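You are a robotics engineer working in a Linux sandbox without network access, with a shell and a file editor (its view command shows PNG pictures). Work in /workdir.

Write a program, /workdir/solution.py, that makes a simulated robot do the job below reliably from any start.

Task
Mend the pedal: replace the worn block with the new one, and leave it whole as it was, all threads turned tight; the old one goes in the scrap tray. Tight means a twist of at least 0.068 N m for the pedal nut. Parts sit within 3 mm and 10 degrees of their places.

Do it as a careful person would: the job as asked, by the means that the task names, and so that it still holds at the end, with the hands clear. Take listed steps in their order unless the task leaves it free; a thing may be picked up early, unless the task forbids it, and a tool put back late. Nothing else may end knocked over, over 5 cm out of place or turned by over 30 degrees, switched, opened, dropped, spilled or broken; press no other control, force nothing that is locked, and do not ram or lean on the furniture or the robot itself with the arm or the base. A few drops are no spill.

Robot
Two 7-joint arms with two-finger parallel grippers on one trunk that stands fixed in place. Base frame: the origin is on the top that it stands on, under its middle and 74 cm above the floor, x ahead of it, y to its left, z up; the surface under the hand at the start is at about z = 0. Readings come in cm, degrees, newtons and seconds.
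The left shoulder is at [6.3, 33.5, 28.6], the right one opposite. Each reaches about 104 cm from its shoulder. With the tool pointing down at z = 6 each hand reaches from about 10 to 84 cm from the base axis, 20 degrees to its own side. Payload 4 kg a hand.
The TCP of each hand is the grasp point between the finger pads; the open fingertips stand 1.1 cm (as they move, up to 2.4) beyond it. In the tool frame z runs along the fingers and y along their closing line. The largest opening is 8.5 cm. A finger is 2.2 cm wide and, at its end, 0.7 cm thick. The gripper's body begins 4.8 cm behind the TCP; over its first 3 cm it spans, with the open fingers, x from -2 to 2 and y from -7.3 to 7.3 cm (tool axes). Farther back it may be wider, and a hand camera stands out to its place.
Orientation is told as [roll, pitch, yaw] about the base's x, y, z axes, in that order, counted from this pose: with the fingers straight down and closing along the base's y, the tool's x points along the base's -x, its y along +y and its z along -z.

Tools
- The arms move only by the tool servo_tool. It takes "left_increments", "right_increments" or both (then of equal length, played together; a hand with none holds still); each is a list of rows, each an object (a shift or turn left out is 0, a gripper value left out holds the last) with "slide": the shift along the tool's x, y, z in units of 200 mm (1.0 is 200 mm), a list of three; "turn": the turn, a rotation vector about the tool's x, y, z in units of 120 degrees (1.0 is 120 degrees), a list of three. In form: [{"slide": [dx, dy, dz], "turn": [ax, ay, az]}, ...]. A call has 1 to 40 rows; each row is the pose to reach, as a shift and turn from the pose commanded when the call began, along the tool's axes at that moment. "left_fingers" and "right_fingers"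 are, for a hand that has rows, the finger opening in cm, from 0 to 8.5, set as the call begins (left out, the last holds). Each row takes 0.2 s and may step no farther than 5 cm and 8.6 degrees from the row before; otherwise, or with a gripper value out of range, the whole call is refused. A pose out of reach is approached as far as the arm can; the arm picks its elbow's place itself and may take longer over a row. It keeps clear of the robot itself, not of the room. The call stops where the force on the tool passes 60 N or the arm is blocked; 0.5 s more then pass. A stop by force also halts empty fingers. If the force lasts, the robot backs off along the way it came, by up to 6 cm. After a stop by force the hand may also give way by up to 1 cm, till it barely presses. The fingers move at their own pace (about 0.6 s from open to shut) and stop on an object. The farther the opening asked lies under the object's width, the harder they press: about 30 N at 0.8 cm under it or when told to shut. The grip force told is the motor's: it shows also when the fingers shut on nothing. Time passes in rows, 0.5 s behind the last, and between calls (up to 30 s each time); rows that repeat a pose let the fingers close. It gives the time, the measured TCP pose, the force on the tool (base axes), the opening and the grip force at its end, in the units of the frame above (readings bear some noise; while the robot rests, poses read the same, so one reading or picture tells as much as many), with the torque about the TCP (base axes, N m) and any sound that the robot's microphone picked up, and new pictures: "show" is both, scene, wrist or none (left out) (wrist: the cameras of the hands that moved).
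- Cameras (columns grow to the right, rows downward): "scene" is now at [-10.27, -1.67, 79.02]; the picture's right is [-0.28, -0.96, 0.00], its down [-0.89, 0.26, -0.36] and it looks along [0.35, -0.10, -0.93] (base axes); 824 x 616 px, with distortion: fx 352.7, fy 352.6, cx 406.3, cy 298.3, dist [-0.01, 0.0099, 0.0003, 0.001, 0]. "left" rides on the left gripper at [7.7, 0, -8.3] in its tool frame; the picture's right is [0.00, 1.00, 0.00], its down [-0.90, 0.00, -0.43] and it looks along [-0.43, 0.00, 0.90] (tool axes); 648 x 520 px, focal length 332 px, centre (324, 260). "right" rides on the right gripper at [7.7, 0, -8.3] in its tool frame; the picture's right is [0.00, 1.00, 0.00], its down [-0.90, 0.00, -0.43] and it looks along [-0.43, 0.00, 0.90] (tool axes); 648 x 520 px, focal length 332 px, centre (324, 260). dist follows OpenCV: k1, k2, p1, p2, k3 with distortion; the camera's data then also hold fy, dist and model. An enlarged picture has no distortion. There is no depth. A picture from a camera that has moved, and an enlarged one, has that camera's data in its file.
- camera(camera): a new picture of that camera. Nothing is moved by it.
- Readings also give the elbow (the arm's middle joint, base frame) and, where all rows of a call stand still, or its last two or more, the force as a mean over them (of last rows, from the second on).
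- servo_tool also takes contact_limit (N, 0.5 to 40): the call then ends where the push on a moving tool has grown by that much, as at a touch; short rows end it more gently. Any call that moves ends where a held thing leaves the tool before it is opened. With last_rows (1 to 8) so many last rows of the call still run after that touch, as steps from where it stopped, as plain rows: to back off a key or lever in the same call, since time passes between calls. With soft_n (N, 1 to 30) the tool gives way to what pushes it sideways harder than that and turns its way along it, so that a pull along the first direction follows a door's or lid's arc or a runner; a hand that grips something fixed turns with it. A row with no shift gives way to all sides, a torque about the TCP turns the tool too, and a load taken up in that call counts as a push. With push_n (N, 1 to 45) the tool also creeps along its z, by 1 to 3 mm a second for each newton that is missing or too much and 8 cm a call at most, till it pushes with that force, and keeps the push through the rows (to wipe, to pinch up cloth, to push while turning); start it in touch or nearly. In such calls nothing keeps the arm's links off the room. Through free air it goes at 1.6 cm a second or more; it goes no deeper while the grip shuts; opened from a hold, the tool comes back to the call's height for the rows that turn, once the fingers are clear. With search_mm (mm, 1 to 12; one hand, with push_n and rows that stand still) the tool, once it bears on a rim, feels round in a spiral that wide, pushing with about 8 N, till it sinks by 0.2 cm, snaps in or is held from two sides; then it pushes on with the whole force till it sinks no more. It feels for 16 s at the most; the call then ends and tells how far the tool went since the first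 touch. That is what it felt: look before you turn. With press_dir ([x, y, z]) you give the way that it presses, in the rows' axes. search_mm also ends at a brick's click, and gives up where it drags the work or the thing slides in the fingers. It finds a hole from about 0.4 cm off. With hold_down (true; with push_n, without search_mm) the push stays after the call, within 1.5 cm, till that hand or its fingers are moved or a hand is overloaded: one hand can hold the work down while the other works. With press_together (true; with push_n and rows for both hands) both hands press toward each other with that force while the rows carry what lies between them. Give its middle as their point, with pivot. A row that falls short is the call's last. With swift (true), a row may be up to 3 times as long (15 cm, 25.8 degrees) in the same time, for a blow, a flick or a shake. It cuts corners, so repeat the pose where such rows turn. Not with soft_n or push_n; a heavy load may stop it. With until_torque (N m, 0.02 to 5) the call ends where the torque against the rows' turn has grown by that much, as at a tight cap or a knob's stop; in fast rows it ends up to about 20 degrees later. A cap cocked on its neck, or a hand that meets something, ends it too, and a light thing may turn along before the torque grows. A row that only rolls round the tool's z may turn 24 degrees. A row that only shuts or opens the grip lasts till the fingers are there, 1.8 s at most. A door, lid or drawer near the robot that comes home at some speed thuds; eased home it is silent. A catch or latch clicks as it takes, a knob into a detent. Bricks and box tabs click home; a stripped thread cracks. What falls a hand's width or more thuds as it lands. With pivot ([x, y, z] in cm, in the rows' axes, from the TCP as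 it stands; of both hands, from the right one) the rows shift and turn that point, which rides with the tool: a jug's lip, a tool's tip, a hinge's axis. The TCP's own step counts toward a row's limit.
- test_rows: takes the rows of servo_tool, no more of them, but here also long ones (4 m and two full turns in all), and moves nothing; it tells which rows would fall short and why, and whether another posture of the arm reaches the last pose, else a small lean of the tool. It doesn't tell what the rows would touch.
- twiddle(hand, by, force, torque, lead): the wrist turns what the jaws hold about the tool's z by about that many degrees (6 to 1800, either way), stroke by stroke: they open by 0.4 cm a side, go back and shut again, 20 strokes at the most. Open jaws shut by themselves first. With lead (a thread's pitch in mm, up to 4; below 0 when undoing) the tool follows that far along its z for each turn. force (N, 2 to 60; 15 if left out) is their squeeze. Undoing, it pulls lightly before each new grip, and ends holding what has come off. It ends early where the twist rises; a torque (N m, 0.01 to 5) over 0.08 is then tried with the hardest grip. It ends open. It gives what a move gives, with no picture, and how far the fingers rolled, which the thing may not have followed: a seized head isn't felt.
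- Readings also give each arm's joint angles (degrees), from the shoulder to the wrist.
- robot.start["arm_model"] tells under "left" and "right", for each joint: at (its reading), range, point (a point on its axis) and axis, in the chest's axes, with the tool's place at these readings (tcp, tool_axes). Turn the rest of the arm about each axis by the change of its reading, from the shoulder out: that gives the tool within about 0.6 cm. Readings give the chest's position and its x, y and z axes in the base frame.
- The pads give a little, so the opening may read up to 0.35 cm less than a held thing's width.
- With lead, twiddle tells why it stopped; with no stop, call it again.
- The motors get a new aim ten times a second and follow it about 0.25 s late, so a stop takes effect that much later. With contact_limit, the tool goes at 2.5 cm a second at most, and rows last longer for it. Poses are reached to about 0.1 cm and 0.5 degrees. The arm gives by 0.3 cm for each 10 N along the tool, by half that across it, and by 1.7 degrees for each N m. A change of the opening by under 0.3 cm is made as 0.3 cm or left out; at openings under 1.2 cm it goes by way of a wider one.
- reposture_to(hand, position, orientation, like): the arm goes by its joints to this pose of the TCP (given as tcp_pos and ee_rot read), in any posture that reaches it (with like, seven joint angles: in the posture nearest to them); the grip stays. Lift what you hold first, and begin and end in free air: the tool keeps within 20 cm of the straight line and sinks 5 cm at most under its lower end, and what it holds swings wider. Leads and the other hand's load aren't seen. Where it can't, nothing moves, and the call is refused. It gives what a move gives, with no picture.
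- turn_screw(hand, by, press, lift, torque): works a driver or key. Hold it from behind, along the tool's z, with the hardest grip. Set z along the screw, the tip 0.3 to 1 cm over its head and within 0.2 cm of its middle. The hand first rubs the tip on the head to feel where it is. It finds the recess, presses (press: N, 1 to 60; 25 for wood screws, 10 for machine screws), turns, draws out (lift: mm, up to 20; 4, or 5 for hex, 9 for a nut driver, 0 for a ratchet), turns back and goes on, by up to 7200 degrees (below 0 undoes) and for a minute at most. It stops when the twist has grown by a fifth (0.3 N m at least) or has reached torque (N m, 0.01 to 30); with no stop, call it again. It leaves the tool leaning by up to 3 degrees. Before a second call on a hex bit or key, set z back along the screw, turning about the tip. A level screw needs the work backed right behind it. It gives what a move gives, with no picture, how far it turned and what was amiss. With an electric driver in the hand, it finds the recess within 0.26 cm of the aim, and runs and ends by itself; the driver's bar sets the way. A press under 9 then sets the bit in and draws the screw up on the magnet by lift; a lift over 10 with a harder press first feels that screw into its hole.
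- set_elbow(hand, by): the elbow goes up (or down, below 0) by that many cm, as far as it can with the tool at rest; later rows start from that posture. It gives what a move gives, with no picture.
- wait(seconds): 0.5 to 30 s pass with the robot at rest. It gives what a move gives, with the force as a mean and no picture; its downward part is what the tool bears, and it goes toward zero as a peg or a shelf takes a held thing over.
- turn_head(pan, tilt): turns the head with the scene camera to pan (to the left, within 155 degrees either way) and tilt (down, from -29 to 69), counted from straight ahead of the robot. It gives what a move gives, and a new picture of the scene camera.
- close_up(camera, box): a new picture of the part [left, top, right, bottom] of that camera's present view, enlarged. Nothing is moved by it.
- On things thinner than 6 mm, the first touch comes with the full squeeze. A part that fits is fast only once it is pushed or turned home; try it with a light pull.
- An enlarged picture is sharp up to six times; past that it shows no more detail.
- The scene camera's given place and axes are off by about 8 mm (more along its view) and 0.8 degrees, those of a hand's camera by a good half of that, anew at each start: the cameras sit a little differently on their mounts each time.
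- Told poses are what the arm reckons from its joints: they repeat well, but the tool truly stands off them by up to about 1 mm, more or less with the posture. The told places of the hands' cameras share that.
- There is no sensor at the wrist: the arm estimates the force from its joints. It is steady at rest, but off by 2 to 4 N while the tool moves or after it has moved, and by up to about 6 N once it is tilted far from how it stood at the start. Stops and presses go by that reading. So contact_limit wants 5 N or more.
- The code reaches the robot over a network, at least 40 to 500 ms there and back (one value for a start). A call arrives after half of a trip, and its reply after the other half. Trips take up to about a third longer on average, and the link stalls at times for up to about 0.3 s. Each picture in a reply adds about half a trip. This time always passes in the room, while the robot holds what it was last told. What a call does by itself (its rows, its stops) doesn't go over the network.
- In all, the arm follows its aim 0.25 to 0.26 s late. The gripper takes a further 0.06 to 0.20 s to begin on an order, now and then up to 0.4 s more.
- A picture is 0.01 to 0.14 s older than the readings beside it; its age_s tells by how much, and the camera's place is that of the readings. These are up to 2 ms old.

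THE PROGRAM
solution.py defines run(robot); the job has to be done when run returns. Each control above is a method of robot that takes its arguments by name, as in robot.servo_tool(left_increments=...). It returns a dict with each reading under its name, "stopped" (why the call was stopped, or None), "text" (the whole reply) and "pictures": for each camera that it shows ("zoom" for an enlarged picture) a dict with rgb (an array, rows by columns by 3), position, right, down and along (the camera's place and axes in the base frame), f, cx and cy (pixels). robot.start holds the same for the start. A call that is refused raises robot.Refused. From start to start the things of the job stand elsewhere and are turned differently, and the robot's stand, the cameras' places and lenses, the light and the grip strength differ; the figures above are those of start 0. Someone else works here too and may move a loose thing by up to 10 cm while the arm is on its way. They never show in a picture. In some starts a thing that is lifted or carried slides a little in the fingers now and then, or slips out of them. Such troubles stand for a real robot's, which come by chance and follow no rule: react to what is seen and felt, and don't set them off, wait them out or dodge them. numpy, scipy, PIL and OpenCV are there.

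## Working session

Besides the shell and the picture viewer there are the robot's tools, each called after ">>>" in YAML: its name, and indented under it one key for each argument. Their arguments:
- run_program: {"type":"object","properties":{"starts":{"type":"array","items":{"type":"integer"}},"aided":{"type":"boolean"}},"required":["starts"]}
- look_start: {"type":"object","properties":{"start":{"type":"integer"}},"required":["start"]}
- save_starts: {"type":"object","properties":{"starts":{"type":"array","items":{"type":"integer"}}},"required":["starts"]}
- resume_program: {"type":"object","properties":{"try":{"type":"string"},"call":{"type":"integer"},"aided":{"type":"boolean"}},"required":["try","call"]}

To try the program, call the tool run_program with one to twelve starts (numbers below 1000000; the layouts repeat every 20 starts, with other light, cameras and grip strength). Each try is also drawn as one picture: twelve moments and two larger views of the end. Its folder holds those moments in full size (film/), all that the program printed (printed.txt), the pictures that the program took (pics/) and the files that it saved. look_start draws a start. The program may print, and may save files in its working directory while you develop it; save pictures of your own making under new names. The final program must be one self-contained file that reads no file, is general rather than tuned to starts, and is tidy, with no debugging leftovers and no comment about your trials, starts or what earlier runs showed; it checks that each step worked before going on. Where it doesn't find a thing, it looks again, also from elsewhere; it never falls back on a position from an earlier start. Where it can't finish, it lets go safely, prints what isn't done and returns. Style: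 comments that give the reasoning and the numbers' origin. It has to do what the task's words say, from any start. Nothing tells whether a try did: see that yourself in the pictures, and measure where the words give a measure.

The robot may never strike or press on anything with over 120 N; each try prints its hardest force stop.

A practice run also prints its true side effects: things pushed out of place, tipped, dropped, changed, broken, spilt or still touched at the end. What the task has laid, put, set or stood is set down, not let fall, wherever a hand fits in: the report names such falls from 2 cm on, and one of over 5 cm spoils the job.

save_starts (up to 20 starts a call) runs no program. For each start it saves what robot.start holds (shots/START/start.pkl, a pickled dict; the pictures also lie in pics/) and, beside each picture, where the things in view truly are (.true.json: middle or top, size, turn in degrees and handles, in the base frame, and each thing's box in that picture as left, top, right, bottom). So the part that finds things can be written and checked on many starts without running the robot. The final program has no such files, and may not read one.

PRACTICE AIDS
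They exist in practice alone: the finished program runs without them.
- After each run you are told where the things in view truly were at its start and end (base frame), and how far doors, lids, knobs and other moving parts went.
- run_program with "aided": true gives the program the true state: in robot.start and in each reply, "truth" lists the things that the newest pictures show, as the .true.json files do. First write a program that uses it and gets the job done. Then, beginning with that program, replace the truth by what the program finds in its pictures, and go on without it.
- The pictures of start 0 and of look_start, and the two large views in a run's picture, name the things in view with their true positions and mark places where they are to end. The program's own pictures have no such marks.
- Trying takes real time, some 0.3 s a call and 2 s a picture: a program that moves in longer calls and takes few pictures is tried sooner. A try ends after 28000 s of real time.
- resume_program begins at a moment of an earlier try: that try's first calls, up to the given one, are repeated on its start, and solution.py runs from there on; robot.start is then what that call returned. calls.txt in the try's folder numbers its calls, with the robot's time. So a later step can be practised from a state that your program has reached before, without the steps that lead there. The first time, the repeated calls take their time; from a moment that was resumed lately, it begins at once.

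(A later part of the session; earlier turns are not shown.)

```bash
cd /workdir && cat src/c_hand.py && cat build.py devlib.py ed.py rep.sh
```

```text
# --------------------------------------------------------------------------------------- the hand

DOWN = np.diag([-1.0, 1.0, -1.0])
SHOULDER = np.array([6.3, -33.5, 28.6])
LEFT_SHOULDER = SHOULDER * (1, -1, 1)
WRIST = 31.0            # from the TCP back to where the wrist's axes meet (arm_model)
UPPER_ARM, FOREARM = 42.1, 31.4
TOUCH = 5               # N; the least that the force estimate of a moving arm can tell


def tool_pose(state):
    """A state is x, y, z, yaw and a tilt about the closing line, which always stays level."""
    return pose(state[:3], turn('z', state[3]) @ DOWN @ turn('y', state[4]))


def middle_yaw(place):
    """The yaw that puts the last joint in the middle of its range, while the elbow is up."""
    return heading(place[:2] - SHOULDER[:2]) - 180


def tool_state(T, about):
    yaw = nearest(heading(T[:3, 1]) - 90, about, 360)
    return np.array([*T[:3, 3], yaw, np.degrees(np.arctan2(T[2, 0], -T[2, 2]))])


def wrist_distance(state):
    return np.linalg.norm(put(tool_pose(state), (0, 0, -WRIST)) - SHOULDER)


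def in_reach(state, leeway=0):
    """The elbow's range lets the wrist be 24.3 to 73.5 from the shoulder; some is kept in hand."""
    wrist = put(tool_pose(state), (0, 0, -WRIST))
    return 25.5 - leeway < wrist_distance(state) < 72.5 + leeway and abs(state[3] - middle_yaw(wrist)) < 155


def tip(opening):
    """How far the fingertips stand beyond the TCP: they swing on links 5.7 long."""
    return np.sqrt(5.715 ** 2 - (opening / 2 - 0.5) ** 2) - 3.29


def finger_boxes(opening):
    """Pads, links and palm, as ranges along the tool's axes."""
    half, end = opening / 2, tip(opening)
    boxes = [((-2, 2), (-7.4, 7.4), (-7, -4.6))]
    for side in (-1, 1):
        boxes.append(((-1.1, 1.1), sorted((side * half, side * (half + 1.4))), (end - 4, end)))
        boxes.append(((-2, 2), sorted((side * half, side * (half + 3.1))), (-6, end - 3.7)))
    return boxes


# The camera with its counterweight, the gripper's body and the wrist.
HOUSING_BOXES = [((-5.6, 9.8), (-1.8, 1.8), (-13, -7.8)), ((-3.8, 3.8), (-3.8, 3.8), (-13, -8)),
                 ((-5, 8), (-5, 5), (-31, -13))]


def hand_corners(opening):
    return np.vstack([box(*ranges) for ranges in finger_boxes(opening) + HOUSING_BOXES])


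def clearance(state, opening, points):
    """The least distance from these points to the hand."""
    local = put(np.linalg.inv(tool_pose(state)), points)
    gaps = []
    for ranges in finger_boxes(opening) + HOUSING_BOXES:
        low, high = np.array(ranges, float).T
        gaps.append(np.linalg.norm(np.maximum(np.maximum(low - local, local - high), 0), axis=1).min())
    return min(gaps)


class Hand:
    """One arm: its latest readings and the ways to move it."""

    def __init__(self, robot, side):
        self.robot, self.side = robot, side
        self.holding = 0                        # the width of the loose part in the fingers
        self.read(robot.start)

    def read(self, reply):
        self.reply, side = reply, self.side
        self.place = np.array(reply[side + '_tcp_pos'], float)
        self.pose = pose(self.place, turn('xyz', reply[side + '_ee_rot']) @ DOWN)
        # Yaw is counted through whole turns; the last joint tells which turn it is in.
        self.joints = reply[side + '_joint angles']
        self.state = tool_state(self.pose, middle_yaw(self.place) + self.joints[6])
        self.yaw, self.tilt = self.state[3:]
        self.width = reply[side + '_gripper_width']
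        self.force = np.array(reply.get(side + '_mean force', reply[side + '_wrist_force']), float)
        self.twist = reply[side + '_ft_torque'][2]
        DEV.reply(reply)  #dev

    def increments(self, rows):
        """(shift, turn) rows in the tool's axes, in the robot's units."""
        return {self.side + '_increments': [
            {'slide': [float(v) / 20 for v in shift], 'turn': [float(v) / 120 for v in spin]}
            for shift, spin in rows]}

    def play(self, rows, fingers=None, **options):
        """Tells whether the call was stopped."""
        if fingers is not None:
            options[self.side + '_fingers'] = float(fingers)
        DEV.before(self, rows, options)  #dev
        self.read(self.robot.servo_tool(**self.increments(rows), **options))
        stop = self.reply['stopped'] or ''
        if stop and 'as much as was asked' not in stop: print('   STOP', stop)  #dev
        if 'heard' in self.reply['text']: print('   HEARD', [l for l in self.reply['text'].split('\n') if 'heard' in l])  #dev
        if self.holding and ('left the tool' in stop or self.width < self.holding - 0.5):
            raise Dropped('a part slipped out of the fingers')
        return bool(stop)

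    def path(self, states, pace, swing):
        """Straight lines through these states, in steps of at most pace cm and swing degrees."""
        path = [self.state]
        for state in states:
            change = state - path[-1]
            count = max(np.linalg.norm(change[:3]) / pace, np.linalg.norm(change[3:]) / swing, 1)
            path += list(np.linspace(path[-1], state, int(np.ceil(count)) + 1)[1:])
        return path

    def rows_for(self, path):
        rows, spin = [], np.zeros(3)
        for state in path:
            T = np.linalg.inv(self.pose) @ tool_pose(state)
            short = Rotation.from_matrix(T[:3, :3]).as_rotvec(degrees=True)
            long = short * (1 - 360 / max(np.linalg.norm(short), 1))    # the same turn, the other way
            spin = long if np.linalg.norm(long - spin) < np.linalg.norm(short - spin) - 90 else short
            rows.append((T[:3, 3], spin))
        return rows

    def can_follow(self, states):
        """Asks the robot, which also knows where its own body is in the way."""
        text = self.robot.test_rows(**self.increments(self.rows_for(self.path(states, 20, 40)[1:])))['text']
        if 'every row is in reach' not in text: print('   unreachable', np.round(states[-1], 1), text[28:150])  #dev
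        return 'every row is in reach' in text

    def follow(self, states, pace=3.0, fingers=None, **options):
        """Goes through these states, by pace cm a row; tells whether it was stopped."""
        path = self.path(states, pace, 7.5)
        # The arm takes up a new aim only once it is 0.1 cm off, and solves big steps roughly:
        # a last row of about 0.4 cm brings it home best.
        last = path[-1] - path[-2]
        size = max(np.linalg.norm(last[:3]) / 0.4, np.linalg.norm(last[3:]) / 2)
        if size > 2:
            path.insert(-1, path[-1] - last / size)
        return any(self.play(self.rows_for(path[first:first + 40]), fingers, **options)
                   for first in range(1, len(path), 40))

    def move(self, *states, **options):
        """Like follow, but the hand has to get there."""
        stopped = self.follow(states, **options)
        miss = self.state - states[-1]
        if stopped or np.linalg.norm(miss[:3]) > 0.6 or np.linalg.norm(miss[3:]) > 3:
            DEV.say('SHORT of %s' % np.round(states[-1], 1)); print([l for l in self.reply['text'].split('\n') if not l.startswith(('left_', 'right_', 'chest', 'head', 'clock'))])  #dev
            raise Failed('the arm did not get where it was sent')

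    def rise(self, by, **options):
        self.move(self.state + (0, 0, by, 0, 0), **options)

    def feel(self, z, pace=0.12, limit=TOUCH, over=None):
        """Goes straight up or down to a height, or till something is felt; tells whether it was.

        The stop comes 0.25 s late: at 0.12 cm a row that adds 0.15 cm, or 5 N.  The force
        estimate alone can stray by as much, so only a second stop in the same place counts."""
        state, before = np.array(self.state if over is None else over), np.inf
        state[2] = z
        while self.follow([state], pace if before == np.inf else min(pace, 0.2), contact_limit=limit):
            if abs(self.place[2] - before) < 0.12:
                return True
            if before != np.inf: print('   STOPPED AGAIN %.2f after %.2f' % (self.place[2], before))  #dev
            before = self.place[2]
        if before != np.inf: print('   FALSE STOP at %.2f, on to %.2f' % (before, self.place[2]))  #dev
        return False

    def grip(self, opening):
        self.play([((0, 0, 0), (0, 0, 0))] * 2, opening)

    def roll(self, by, rise=0.0, fingers=None, pace=15, **options):
        """Turns about the fingers' axis (counter-clockwise from above) from the commanded pose.

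        That pose, unlike the measured one, isn't bent by what the fingers hold, so the axis
        stays put from stroke to stroke.  The fingers move first, in two rows that stand still."""
        shares = list(np.linspace(0, 1, int(np.ceil(abs(by) / pace)) + 1)[1:])
        shares = [0, 0] * (fingers is not None) + shares[:-1] + [1 - min(0.5, 2 / abs(by)), 1]
        return self.play([((0, 0, -rise * s), (0, 0, -by * s)) for s in shares], fingers, **options)

    def rest(self):
        self.read(self.robot.wait(seconds=0.5))

    def raise_elbow(self):
        """Rolling the tool lets the elbow wander; high up it is clear of everything."""
        line = put(self.pose, (0, 0, -WRIST)) - SHOULDER
        length = np.linalg.norm(line)
        along = (length ** 2 + UPPER_ARM ** 2 - FOREARM ** 2) / (2 * length)
        out = np.sqrt(max(UPPER_ARM ** 2 - along ** 2, 0))
        top = SHOULDER[2] + (along * line[2] + out * np.linalg.norm(line[:2])) / length
        lack = top - self.reply[self.side + '_elbow'][2]
        if lack > 5:
            self.read(self.robot.set_elbow(hand=self.side, by=float(lack)))
            DEV.say('elbow raised by %.1f' % lack)  #dev

    def untangle(self):
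        """Turns the shoulder to face the hand; with its back to it, the first joint runs out."""
        bearing = middle_yaw(self.place) + 180
        if abs(self.joints[0] - bearing) > 80:
            # On its way the hand may sink by 5 cm; from 42 cm it still clears the leaflet.
            self.rise(max(42 - self.place[2], 0.5))
            like = [bearing, 15, 0, 80, 0, 85, np.clip(self.yaw - middle_yaw(self.place), -170, 170)]
            self.read(self.robot.reposture_to(hand=self.side, position=self.place.tolist(),
                                              orientation=self.reply[self.side + '_ee_rot'],
                                              like=[float(angle) for angle in like]))
            DEV.say('untangled %s' % self.joints)  #dev
import sys,glob
final=len(sys.argv)>1 and sys.argv[1]=='final'
src=''.join(open(f).read() for f in sorted(glob.glob('src/*.py')))
out=[]
for l in src.split('\n'):
    if l.endswith('#dev'):
        if not final: out.append(l)
    elif l.endswith('#final'):
        if final: out.append(l[:-6].rstrip())
    else: out.append(l)
s='\n'.join(out)
if not final: s+='\n'+open('devlib.py').read()
if len(sys.argv)>2: s+='\n'+open(sys.argv[2]).read()
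compile(s,'solution.py','exec')
open('solution.py','w').write(s)
print('built',len(out),'lines')
import numpy as np, cv2, pickle
class _Dev:
    def __init__(s): s.n=0; s.job=None; s.save=True; s.truth={}; s.quiet=False
    def name(s,kind):
        for k,v in s.g.items():
            if v is kind: return k
        return 'kind'
    def overlay(s,view,kind,T):
        put=s.g['put']
        im=view.rgb.astype(np.uint8).copy()
        im[view.hidden>0.5]=(im[view.hidden>0.5]*0.75+[0,0,50]).astype(np.uint8)
        for o in kind.outlines:
            cv2.polylines(im,[cv2.convexHull((view.project(put(T,o.points))*16).astype(np.int32))],True,(0,255,0),1,cv2.LINE_AA,4)
        e=view.edges(kind,T,3);e=e[e[:,6]>0]
        px=view.project(put(T,e[:,:3]))-view.misses(e,T)[:,None]*e[:,3:5]
        for g in px: cv2.circle(im,tuple((g*16).astype(int)),18,(255,0,255),-1,cv2.LINE_AA,4)
        return im
    def fit(s,views,kind,r):
        if s.quiet: return
        s.n+=1;T=r.pose
        tilt=np.degrees(np.arccos(np.clip(T[2,2],-1,1)))
        print('      fit#%d %s q %.2f seen %.2f at %s yaw %.1f tilt %.1f'%(s.n,s.name(kind),r.quality,r.seen,np.round(T[:3,3],2),np.degrees(np.arctan2(T[1,0],T[0,0])),tilt))
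        if s.save:
            cv2.imwrite('f%03d_%s.jpg'%(s.n,s.name(kind)),s.overlay(views[-1],kind,T)[...,::-1],[1,80])
    def reply(s,rep):
        for t in rep.get('truth') or []:
            if t['name'] in('ped scrap',):continue
            s.truth.setdefault(t['name'],{})
        s.last=rep.get('truth') or getattr(s,'last',[])
    def tr(s,*names):
        return ' | '.join('%s %s y%d t%d'%(t['name'],t['centre'],t['yaw'],t['tilt']) for t in getattr(s,'last',[]) if 'centre' in t and any(n in t['name'] for n in names))
    def say(s,tag,*names):
        h=s.job.hand;r=h.reply
        print('[%6.1f] %s: p %s yaw %.1f tilt %.1f w %.2f F %s el %s  %s'%(r['clock'],tag,np.round(h.place,2),h.yaw,h.tilt,h.width,np.round(h.force,1),r['right_elbow'],s.tr(*names)))
DEV=_Dev();DEV.g=globals()
def _got(s,rep): s.reply(rep); return rep
def _keep(s,pic):
    s.k=getattr(s,'k',0)+1;j=s.job
    pickle.dump(dict(pic={k:v for k,v in pic.items() if k!='rgb'},jpg=cv2.imencode('.png',pic['rgb'])[1],tool=j.hand.pose,w=j.hand.width,mount=j.mount.copy(),cast=j.cast,pedal=j.pedal.copy(),held=j.held,in_hand=j.in_hand,lying=dict(j.lying),truth=getattr(s,'last',[]),fit=s.n+1),open('k%03d_f%03d.pkl'%(s.k,s.n+1),'wb'))
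def _rel(s,tool,T):
    L=np.linalg.inv(tool)@T;R=L[:3,:3]@np.diag([-1,1,-1.])
    return '%s rot %s'%(np.round(L[:3,3],2),np.round(Rotation.from_matrix(R).as_euler('ZYX',degrees=True)[::-1],1))
def _bare(s,view,pixels,marks):
    im=s.g['sample'](view.rgb,pixels).astype(np.uint8);im2=im.copy();im2[marks]=im2[marks]//2+np.uint8([100,0,100])
    s.b=getattr(s,'b',0)+1;cv2.imwrite('bare%d.png'%s.b,cv2.resize(np.vstack([im,im2])[...,::-1],None,fx=2,fy=2))
def _fail(s):
    import traceback;print(traceback.format_exc()[-900:])
    s.reply(s.job.robot.camera(camera='scene'));print(s.tr(''))
_Dev.got=_got;_Dev.keep=_keep;_Dev.rel=_rel;_Dev.bare=_bare;_Dev.fail=_fail

def _reply(s,rep):
    new=rep.get('truth') or []
    if not new: return
    s.last=new;j=s.job
    seen=s.__dict__.setdefault('seen',{});cnt={}
    for t in new:
        if 'centre' not in t: continue
        c=np.array(t['centre']);n=t['name']
        if n=='pedal nut' or (j and j.held and j.held.split()[-1] in n and n!='rubber block'): seen.pop(n,None);continue
        if n in seen and np.linalg.norm(seen[n]-c)>1.0 and 'clock' in rep: print('   MOVED %s %s -> %s y%d t%d at %.1f tcp %s'%(n,seen[n],c,t['yaw'],t['tilt'],rep['clock'],rep.get('right_tcp_pos')))
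        seen[n]=c
    if j and j.held and 'right_tcp_pos' in rep:
        key={'cap':'pedal cap'}.get(j.held,'pedal nut' if 'nut' in j.held else j.held)
        c=[t for t in new if t['name']==key]
        if c:
            t=min(c,key=lambda t:np.linalg.norm(np.array(t['centre'])-j.hand.place))
            L=s.g['put'](np.linalg.inv(j.hand.pose),t['centre'])
            if getattr(s,'grip',(None,))[0]==j.held and (np.linalg.norm(L-s.grip[1])>0.3 or abs(t['tilt']-s.grip[2])>2.5 and abs(j.hand.tilt)<2):
                print('   SLID %s %s t%d -> %s t%d at %.1f (held %.1f s)'%(j.held,np.round(s.grip[1],2),s.grip[2],np.round(L,2),t['tilt'],rep['clock'],rep['clock']-s.t0))
            if getattr(s,'grip',(None,))[0]!=j.held: s.t0=rep['clock']
            s.grip=(j.held,L,t['tilt'])
    elif j and not j.held: s.grip=(None,)
_Dev.reply=_reply
def _fail(s):
    import traceback;print(traceback.format_exc()[-500:])
    s.job.robot.wait(seconds=2);s.reply(s.job.robot.camera(camera='scene'));print(s.tr('block','plate','nut','cap'))
    s.end()
_Dev.fail=_fail

def _end(s): print(' '*3000+'.')
def _held_truth(s):
    j=s.job;key={'cap':'pedal cap'}.get(j.held,'pedal nut' if 'nut' in j.held else j.held)
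    c=[t for t in getattr(s,'last',[]) if t['name']==key]
    if not c: return ''
    t=min(c,key=lambda t:np.linalg.norm(np.array(t['centre'])-j.hand.place))
    L=s.g['put'](np.linalg.inv(j.hand.pose),t['centre']);L[2]+=s.g['KINDS'][j.held].height/2
    return '%s foot~%s t%d (hand tilt %.0f)'%(key,np.round(L,2),t['tilt'],j.hand.tilt)
_Dev.end=_end;_Dev.held_truth=_held_truth;_Dev.before=lambda s,hand,rows,options:None

def _trouble(s):
    import traceback;t=traceback.format_exc().split('\n');print('   TROUBLE',' <- '.join(l.split(' in ')[-1] for l in t[::-1] if l.strip().startswith('File')),t[-2])
_Dev.trouble=_trouble
import builtins as _b
_log=open('log.txt','w',buffering=1)
def print(*a,**k):
    _b.print(*a,file=_log,**k)
    if a and isinstance(a[0],str) and a[0].startswith(('The pedal is','Stopped','Not done')): _b.print(*a)
_Dev.end=lambda s:None
A,B,C,D='src/a_geometry.py','src/b_vision.py','src/c_hand.py','src/d_job.py'
def sub(path, old, new):
    s=open(path).read()
    assert s.count(old)==1, (s.count(old), old)
    open(path,'w').write(s.replace(old,new))
def between(path, a, b, new):
    s=open(path).read()
    assert s.count(a)==1, (s.count(a), a)
    i=s.index(a); j=s.index(b,i+1) if b else len(s)
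    open(path,'w').write(s[:i]+new+s[j:])
#!/bin/bash
# notable lines of a run
for d in runs/$1_start*; do echo "== $d: $(grep -c 'fit#' $d/log.txt) fits; $(tail -1 $d/calls.txt)"; grep -E 'SLID|MOVED|DROPPED|STOP|SHORT|unreachable|searched|TROUBLE|Stopped|Not done|mended|Error|thud|untangled|INJECT' $d/log.txt | cut -c1-${2:-170} | head -${3:-25}; done
```

```bash
cd /workdir && sed -n 1,400p src/d_job.py
```

```text
# ---------------------------------------------------------------------------------------- the job

KINDS = {'cap': CAP, 'first nut': NUT, 'second nut': NUT, 'end plate': PLATE,
         'worn block': WORN, 'new block': BLOCK, 'tray': TRAY}
GOOD_FIT = 0.55         # true fits have most of their rim on edges, false ones under half
NUT_OPENING = 1.7       # clears the nut's corners (1.15), while the fingers clear the axle
STROKE = 180            # a multiple of 60, so that the next grip meets flats again
LEAD = PITCH * STROKE / 360
TILTS = -30, 59         # with the fingertips on the ground, the housing still clears it by 1.5 cm


def outline_of(points):
    """Points every 0.5 cm round a body's footprint."""
    ring = cv2.convexHull(points[:, :2].astype(np.float32))[:, 0]
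    ring = cv2.approxPolyDP(ring, 0.05, True)[:, 0]
    return np.vstack([np.linspace(a, b, int(np.linalg.norm(b - a) / 0.5) + 1, endpoint=False)
                      for a, b in zip(ring, np.roll(ring, -1, 0))])


def walls(points):
    """Points on upright walls round a body, as high as its top."""
    return np.array([(x, y, z) for x, y in outline_of(points) for z in np.arange(points[:, 2].max(), -1, -1.5)])


def turned(T, angles, axis=(0, 0, 1)):
    return [nudged(T, np.concatenate([np.zeros(3), angle * np.array(axis)])) for angle in angles]


def all_yaws(kind, place, tipped):
    if tipped % 180:
        return [resting(kind, place, yaw, tipped) for yaw in range(0, 360, 10)]
    return [resting(kind, place, yaw, tipped) for yaw in range(0, kind.period, 30 if kind is CAP else 10)]


def tipping(kind, T):
    """Which of its ways to lie a part is nearest to."""
    angle = np.degrees(np.arccos(np.clip(T[2, 2], -1, 1)))
    return min((0, *kind.falls), key=lambda way: abs(way - angle))


def opening_for(kind):
    return kind.width + 1.6


def grasp(kind, T, yaw, tilt):
    """The state that grips a part at T near this yaw, and the part's pose once the jaws square it."""
    yaw = (nearest(heading(T[:3, 0]), yaw, kind.period) if on_end(T) else nearest(heading(T[:3, 2]), yaw, 180))
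    tipped = tipping(kind, T)
    if not on_end(T) and kind.height < 5 and turn('z', yaw)[:, 0] @ T[:3, 2] > 0:
        tipped = -tipped                        # only a block's two ends are alike
    ground = ground_under(kind, T)
    T = resting(kind, ground, yaw, tipped)
    height = kind.grip if on_end(T) else kind.width / 2 - 0.5
    # A tilted finger stands on one corner: what is thin has to be taken near that corner.
    slope = max(np.sin(np.radians(abs(tilt))), 1e-6)
    aside = np.clip(1.1 - max(height, 0.2) / slope, 0, 0.7)
    target = np.append(put(T, (0, 0, kind.grip + 0.3))[:2], ground[2] + max(height, (1.1 - aside) * slope))
    state = np.array([0, 0, 0, yaw, tilt], float)
    state[:3] = target - put(tool_pose(state), (-np.sign(tilt) * aside, 0, tip(kind.width)))
    return state, T


class Job:

    def __init__(self, robot):
        self.robot = robot
        self.hand = Hand(robot, 'right')
        self.lens = View(robot.start['pictures']['right'])  # for aiming enlarged pictures
        self.lens_on_tool = np.linalg.inv(self.hand.pose) @ self.lens.told
        self.mount, self.cast = np.zeros(6), np.zeros(2)    # the camera's errors of pose and colour
        self.pedal, self.board = None, None                 # their poses
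        self.seats = {}                                     # name -> y and height of its foot on the pedal
        self.seated = set()                                 # the names of the parts that are on it
        self.lying = {}                                     # name -> pose, of the loose things
        self.held, self.in_hand = None, None                # a name, and its pose in the tool's frame
        self.square = False                                 # whether it is held well enough to be fitted
        self.marks = np.zeros((0, 2))                       # where else the wood is not bare
        self.leaflet = np.zeros((0, 3))
        self.to_do = ([(self.strip, name) for name in ('cap', 'first nut', 'second nut', 'end plate')]
                      + [(self.scrap, 'worn block')]
                      + [(self.refit, name) for name in ('new block', 'end plate', 'first nut', 'second nut', 'cap')])
        DEV.job = self  #dev

    # ------------------------------------------------------------------------------------ looking

    def look(self, points=None, hide=()):
        """A picture from the hand, enlarged to show these points; the fingers are masked."""
        hand = self.hand
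        if points is None:
            picture = DEV.got(self.robot.camera(camera='right'))['pictures']['right']  #dev
            picture = self.robot.camera(camera='right')['pictures']['right']  #final
        else:
            self.lens.told = hand.pose @ self.lens_on_tool
            self.lens.remount(self.mount)
            size = np.array(self.lens.rgb.shape[1::-1])
            pixels = np.clip(self.lens.project(points), 0, size)
            low, high = pixels.min(0) - 10, pixels.max(0) + 10
            half = size / 2 / np.clip((size / (high - low)).min(), 1, 6)
            middle = np.clip((low + high) / 2, half, size - half)
            corners = [int(round(v)) for v in (*(middle - half), *(middle + half))]
            picture = DEV.got(self.robot.close_up(camera='right', box=corners))['pictures']['zoom']  #dev
            picture = self.robot.close_up(camera='right', box=corners)['pictures']['zoom']  #final
        view = View(picture, self.mount, self.cast)
        fingers = [put(hand.pose, box(*ranges)) for ranges in finger_boxes(hand.width)]
        view.hidden = view.cover(fingers + list(hide))
        DEV.keep(picture)  #dev
        return view

    def on_pedal(self, y, z):
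        return put(self.pedal, (0, y, z))

    def grounded(self, places):
        """These places at the height of the table, the board or the tray's floor."""
        places = np.array(places, float)
        places[..., 2] = self.board[2, 3] - BOARD_TOP * ~within(self.board, BOARD_HALF, places)
        if 'tray' in self.lying:
            tray = self.lying['tray']
            places[..., 2] = np.where(within(tray, TRAY_INSIDE, places), tray[2, 3] + TRAY_FLOOR, places[..., 2])
        return places

    def pedal_bodies(self):
        return [put(self.pedal, BASE_BODY), put(self.pedal, FRAME_BODY)]

    def loose_bodies(self, *but):
        return [put(T, KINDS[name].body) for name, T in self.lying.items() if name not in but]

    def load(self):
        return [put(self.hand.pose @ self.in_hand, KINDS[self.held].body)] if self.held else []

    def look_alikes(self, name):
        """What may hide a thing or be taken for it.  Red and brass stand out even on the pedal."""
        bodies = self.load() + self.loose_bodies(name, 'tray')
        if KINDS[name] in (CAP, NUT):
            return bodies + [NUT_BODY + self.on_pedal(*self.seats[nut]) for nut in self.seated if KINDS[nut] is NUT]
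        return bodies + self.pedal_bodies()[name != 'tray':]

    def find_pedal(self, view):
        """The best fits for a red cap over a blue base that stands on wood, the best first."""
        radius, fits = 1.3 * view.f / (view.camera[2, 3] - PEDAL_TOP), []
        for pixel in blobs(view, 'red', radius, 12):
            x, y, _ = view.at_height(pixel, BOARD_TOP + PEDAL_TOP - 0.5)
            if 5 < x < 70 and abs(y) < 60:
                poses = turned(pose((x, y, BOARD_TOP)), range(-90, 90, 10))
                start = sweep(view, CAPPED_PEDAL, poses, (1, 1, 0))
                fits.append(fit([view], CAPPED_PEDAL, start, (1, 1, 1, 1, 1, 10)))
        best = max(fits, key=lambda result: result.quality, default=None)
        if best and best.quality > 0.65:
            self.pedal = pose((*best.pose[:2, 3], BOARD_TOP), turn('z', nearest(heading(best.pose[:3, 0]), 0, 180)))
            return True
        return False

    def spot_pedal(self):
        """Finds the pedal to 2 cm with the head."""
        if not self.find_pedal(View(self.robot.start['pictures']['scene'])) and not any(
                self.find_pedal(View(self.robot.turn_head(pan=pan, tilt=tilt)['pictures']['scene']))
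                for pan, tilt in ((0, 68), (30, 55), (-30, 55), (0, 40))):
            raise Failed('no pedal is to be seen')

    def park_left_hand(self):
        """Out to the left, and so high that its upper arm leans away from the board."""
        left = Hand(self.robot, 'left')
        goal = np.array([26, max(self.pedal[1, 3] + 48, 46), 50, *left.state[3:]])
        left.follow([goal])
        print('   left parked', left.place, left.joints, left.reply['left_elbow'])  #dev
        if np.linalg.norm(left.place - goal[:3]) > 3:
            left.read(self.robot.reposture_to(hand='left', position=goal[:3].tolist(), orientation=[0, 0, 0]))
        self.hand.read(left.reply)

    def overview(self, offset=(0, 0), yaw=0):
        """A whole picture from 40 cm over the board, the camera right above the pedal."""
        state = np.array([*(self.pedal[:2, 3] + offset + 6 * turn('z', yaw)[:2, 0]), 33, yaw, 0])
        for _ in range(20):
            if in_reach(state) and np.linalg.norm(state[:2] - LEFT_SHOULDER[:2]) > 20:
                break
            state[:2] += 0.1 * ((30, 0) - state[:2])
        self.travel(state, fingers=None if self.held else 8.5)
        return self.look(hide=self.load())

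    def calibrate(self):
        """Finds how the camera really sits on the hand, from four sides of the pedal."""
        view = self.overview()
        if not self.find_pedal(view):
            return False
        around = put(self.pedal, box((-6.5, -5.5, 5.5, 6.5), np.arange(-6, 7), [0]))
        wood = sample(view.log, view.project(around)[None])[0]
        self.cast = np.median(wood[:, :2] - wood[:, 1:], 0) - View.WOOD
        place, yaw = self.pedal[:3, 3], heading(self.pedal[:3, 0])
        whole = replace(CAPPED_PEDAL, outlines=CAPPED_PEDAL.outlines + [SEATED_PLATE])
        views, edges = [], []
        for side, ahead, z in ((0, 0, 21), (-90, 4, 24), (-180, 0, 21), (-270, 0, 22), (-90, 0, 20)):
            state = np.array([*(place[:2] + ahead * turn('z', yaw + side)[:2, 0]), z, yaw + side, 0])
            if not self.hand.can_follow(self.route(state)):
                continue
            self.travel(state)
            view = self.look(put(self.pedal, PEDAL.body * (1.3, 1.2, 1)))
            T = sweep(view, CAPPED_PEDAL, [self.pedal], (2, 2, 0))
            T = sweep(view, CAPPED_PEDAL, turned(T, (-2, 0, 2)), (0.6, 0.6, 1.2))
            T = fit([view], CAPPED_PEDAL, T, (1, 1, 1, 1, 1, 2)).pose
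            result = fit([view], whole, T, (1, 1, 1, 1, 1, 2))
            if result.quality > GOOD_FIT:
                found = view.edges(whole, result.pose, 3)
                views.append(view)
                edges.append(found[found[:, 6] > 0])
        if len(views) < 3:
            return False
        # The pedal stands level at its nominal height; the camera is off by some mm and half a degree.
        spread = np.array([2, 2, 0, 0, 0, 3, 0.6, 0.6, 0.6, 0.6, 0.6, 0.6])

        def misses(x):
            for each in views:
                each.remount((x * spread)[6:])
            T = nudged(self.pedal, (x * spread)[:6])
            return np.concatenate([each.misses(e, T) for each, e in zip(views, edges)])

        x = solve(misses, 12, 20)
        x += solve(lambda more: misses(x + more), 12, 1)
        print('   cal', np.round(x * spread, 2), 'misses', np.percentile(abs(misses(x)), [50, 85]).round(2), 'cast', self.cast.round(2))  #dev
        if np.percentile(abs(misses(x)), 85) > 3:           # the pedal has been moved meanwhile
            return False
        self.pedal, self.mount = nudged(self.pedal, (x * spread)[:6]), (x * spread)[6:]
        self.tell_worn_block(views)
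        return self.touch_pedal() and self.find_board()

    def tell_worn_block(self, views):
        """The worn block has faded to grey-brown; the sound one is black."""
        paler = 0
        for view in views:
            across = put(np.linalg.inv(self.pedal), view.camera[:3, 3])[0]
            if abs(across) > 5:
                for side in (-1, 1):
                    face = box([1.2 * np.sign(across)], side * ROD_Y + np.linspace(-0.9, 0.9, 7),
                               BLOCK_SEAT + np.linspace(1, 6, 11))
                    paler += side * np.median(sample(view.light, view.project(put(self.pedal, face))[None]))
        print('   paler', paler)  #dev
        if abs(paler) < 0.1:
            raise Failed('the worn block cannot be told from the sound one')
        y = np.sign(paler) * ROD_Y
        self.seats = {'cap': (0, PLATE_TOP), 'first nut': (y, PLATE_TOP), 'second nut': (-y, PLATE_TOP),
                      'end plate': (0, PLATE_SEAT), 'worn block': (y, BLOCK_SEAT), 'new block': (y, BLOCK_SEAT)}
        self.seated = set(self.seats) - {'new block'}

    def touch_top(self, y, height):
        """Feels with shut fingers how much higher than thought a place on the pedal is."""
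        hand = self.hand
        state = np.array([*self.on_pedal(y, height + tip(0)), hand.yaw, 0])
        hand.move(state + (0, 0, 1.2, 0, 0), fingers=0)
        hand.feel(state[2] - 1.2)
        error = hand.place[2] - state[2]
        DEV.say('touched top, error %.2f' % error)  #dev
        hand.rise(2.5)
        return error

    def touch_pedal(self):
        """A camera that sits higher looks like a pedal that stands lower; a touch tells which."""
        error = self.touch_top(0, PEDAL_TOP)
        if abs(error) > 1:
            return False
        self.pedal[2, 3] += error
        self.mount[:3] += self.lens_on_tool[:3, :3].T @ (0, 0, -error)
        return True

    def find_board(self):
        view = self.overview()
        view.hidden = np.maximum(view.hidden, view.cover(self.pedal_bodies()))
        start = sweep(view, BOARD, turned(self.pedal, range(-45, 46, 3)), (12, 12, 0))
        result = fit([view], BOARD, start, (1, 1, 0, 0, 0, 3))
        self.board = result.pose
        # The leaflet stands somewhere behind the board and leans back by 20 degrees.
        self.leaflet = put(self.board, [(BOARD_HALF[0] + 0.36 * h, y, h) for h in range(-1, 27) for y in range(-36, 37, 2)])
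        return result.quality > GOOD_FIT

    def see_pedal(self):
        """Looks where the pedal's base is now; tells whether it stood where it was thought to."""
        before = self.pedal[:3, 3].copy()
        for span in (0.6, 3, 12):
            if span > 5:
                view = self.overview()
            else:
                view = self.look(put(self.pedal, BASE_BODY * (1 + span / 4, 1 + span / 5, 1)), self.load())
            start = sweep(view, PEDAL, turned(self.pedal, span * np.arange(-4, 5)), (span, span, 0))
            result = fit([view], PEDAL, start, (1, 1, 0, 0, 0, 5))
            print('      pedal truth', DEV.tr('body'))  #dev
            if result.quality > 0.7 and result.seen > 0.2:
                self.pedal = result.pose
                return span < 5 and np.linalg.norm(self.pedal[:3, 3] - before) < 1
        raise Failed('the pedal is out of sight')

    def upright_tilt(self):
        """The hand's tilt at which the held part stands upright."""
        return nearest(np.degrees(np.arctan2(self.in_hand[0, 2], -self.in_hand[2, 2])), 45, 360)

    def see_held(self):
        """Measures where the part sits in the fingers; tells whether it can be fitted like that."""
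        kind, tool = KINDS[self.held], self.hand.pose
        expected, axes = tool @ self.in_hand, tool[:3, :3]
        view = self.look(put(expected, box((-0.5, 0.5), [0], (-0.5, 0.2))[:, None] + kind.body * 1.15).reshape(-1, 3))
        spin = 3 if kind is PLATE else 0.5      # the plate's round sides don't square it
        result = fit([view], kind, sweep(view, kind, [expected], (0.2, 0, 0), axes), (0.3, 0.05, 0.05, 0.5, 0.3, spin), axes)
        print('      in hand', DEV.rel(tool, expected), '->', DEV.rel(tool, result.pose), 'q %.2f' % result.quality, 'truth', DEV.held_truth())  #dev
        if result.quality < 0.7 or np.linalg.norm(result.pose[:3, 3] - expected[:3, 3]) > 0.22:
            # The jaws leave it three ways to slide: along them, down and round their closing line.
            pads = put(tool, (0, 0, tip(kind.width) - 0.5))
            swings = [pose(pads) @ T @ pose(-pads) @ expected for T in turned(np.eye(4), range(-24, 25, 3), axes[:, 1])]
            slid = fit([view], kind, sweep(view, kind, swings, (1, 0, 1), axes), (0.5, 0.05, 0.5, 0.5, 8, spin), axes)
            print('   SLIDSEEN', self.held, DEV.rel(tool, slid.pose), 'q %.2f after %.2f' % (slid.quality, result.quality), DEV.held_truth())  #dev
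            if slid.quality > result.quality + 0.1 or np.linalg.norm(result.pose[:3, 3] - expected[:3, 3]) > 0.22:
                # On a long part the picture tells these apart well; on a small one only well enough to put it down.
                result, self.square = slid, self.square and kind not in (NUT, CAP)
        if result.quality > 0.4:
            self.in_hand = np.linalg.inv(tool) @ result.pose
        sunk = put(self.in_hand, (0, 0, kind.grip))[2] - tip(kind.width)
        return self.square and result.quality > GOOD_FIT and abs(self.upright_tilt()) < 17 and sunk < 1.2

    def examine(self, name, place, span, ways):
        """Looks closely at a place for a thing that lies in one of these ways, the likeliest first."""
        kind = KINDS[name]
        poses = [all_yaws(kind, place, way) for way in ways]
        extent = np.vstack([put(T, kind.body) for each in poses for T in each[::3]])
        view = self.look((extent[:, None] + box((-span, span), (-span, span), [0])).reshape(-1, 3), self.look_alikes(name))
        fits = [fit([view], kind, sweep(view, kind, each, (span, span, 0)), (1, 1, 0.05, 3, 3, 10)) for each in poses]
        print('      truth', DEV.tr(name.split()[-1]))  #dev
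        return max((result for result in fits if result.seen > 0.3), default=Fit(None, 0, 0),
                   key=lambda result: result.quality + 0.1 * (result is fits[0]))

    def see(self, name):
        """Looks closely where a thing was; tells whether it is there."""
        kind, T = KINDS[name], self.lying.pop(name)
        ways = sorted((0, *kind.falls), key=lambda way: way != tipping(kind, T))
        result = self.examine(name, ground_under(kind, T), 1.5, ways)
        if result.quality > GOOD_FIT:
            self.lying[name] = result.pose
        return name in self.lying

    def pick_out(self, view, name):
        """Examines what looks like a thing in a whole picture; tells whether it was found."""
        kind, masked, fits = KINDS[name], view.hidden, []
        view.hidden = np.maximum(masked, view.cover(self.look_alikes(name)))
        radius = kind.width / 2 * view.f / (view.camera[2, 3] - self.pedal[2, 3])
        pixels = blobs(view, kind.colour, radius, 30)
        view.hidden = masked
        for pixel in pixels:
            def lying_at(z):
                return np.append(view.at_height(pixel, z + min(kind.height, 4) / 2)[:2], z)

            places = [self.grounded(lying_at(self.grounded(lying_at(self.board[2, 3]))[2]))]
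            # A small part may have come to lie on top of the pedal or on its base.
            for level, half in ((BASE_TOP, (4, 5)), (PLATE_TOP, (1.7, 4.6))):
                place = lying_at(self.pedal[2, 3] + level)
                places += [place] * bool(within(self.pedal, half, place))
            for place in places:
                if (len(fits) < 10 and place[0] < self.leaflet[:, 0].min() + 3
                        and in_reach(np.array([*place[:2], 9, middle_yaw(place), 0]), 12)):
                    fits.append(self.examine(name, place, max(1, np.ptp(kind.body, axis=0).max() / 2.5), (0, *kind.falls)))
            if any(result.quality > 0.85 for result in fits):
                break
        best = max(fits, key=lambda result: result.quality, default=Fit(None, 0, 0))
        if best.quality > GOOD_FIT + 0.1:
            self.lying[name] = best.pose
        return best.quality > GOOD_FIT + 0.1

    def search(self, name):
        """Looks for a thing from above, and from other places if need be; tells whether it was found."""
        self.lying.pop(name, None)
        return any(self.pick_out(self.overview(offset, yaw), name) for offset, yaw in (
            ((0, 0), 0), ((4, 0), -180), ((0, 14), 0), ((0, -14), 0), ((8, 0), 0), ((-8, 0), -180)))

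    def survey(self):
        """Notes where the tray and the new block are, and where else the wood is not bare."""
        view = self.overview()
        for name in ('tray', 'new block'):
            if name in (self.held, *self.seated):
                continue
            if not (name in self.lying and self.see(name) or self.pick_out(view, name)):
                if not self.search(name):
                    raise Failed(f'the {name} is not to be found')
                view = self.overview()
        xs, ys = np.arange(-16, 14, 0.25), np.arange(-40, 40, 0.25)
        grid = put(self.board, box(xs, ys, [0])).reshape(len(xs), len(ys), 3)
        pixels = view.project(grid)
        light = sample(view.light, pixels)
        marks = abs(light - cv2.medianBlur(light, 5)) > 0.1                               # print
        marks |= cv2.morphologyEx(light, cv2.MORPH_GRADIENT, np.ones((3, 3))) > 0.3       # edges
        marks |= sample(view.colours['wood'], pixels) < 0.2
        marks &= sample(view.cover(self.loose_bodies('tray')), pixels) < 0.5
        marks |= sample(np.maximum(view.hidden, view.cover(self.pedal_bodies())), pixels, outside=1) > 0.5
        DEV.bare(view, pixels, marks)  #dev
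        self.marks = grid[marks][:, :2]

    # ------------------------------------------------------------------------------------- moving

    def hang(self, state):
        """How far the lowest point of the hand and its load is under the TCP."""
        points = hand_corners(self.hand.width)
        if self.held:
            points = np.vstack([points, put(self.in_hand, KINDS[self.held].body)])
        return state[2] - put(tool_pose(state), points)[:, 2].min()

    def route(self, goal):
        """Up, across 2 cm over the pedal, and down.  Far out the arm cannot reach that high."""
```

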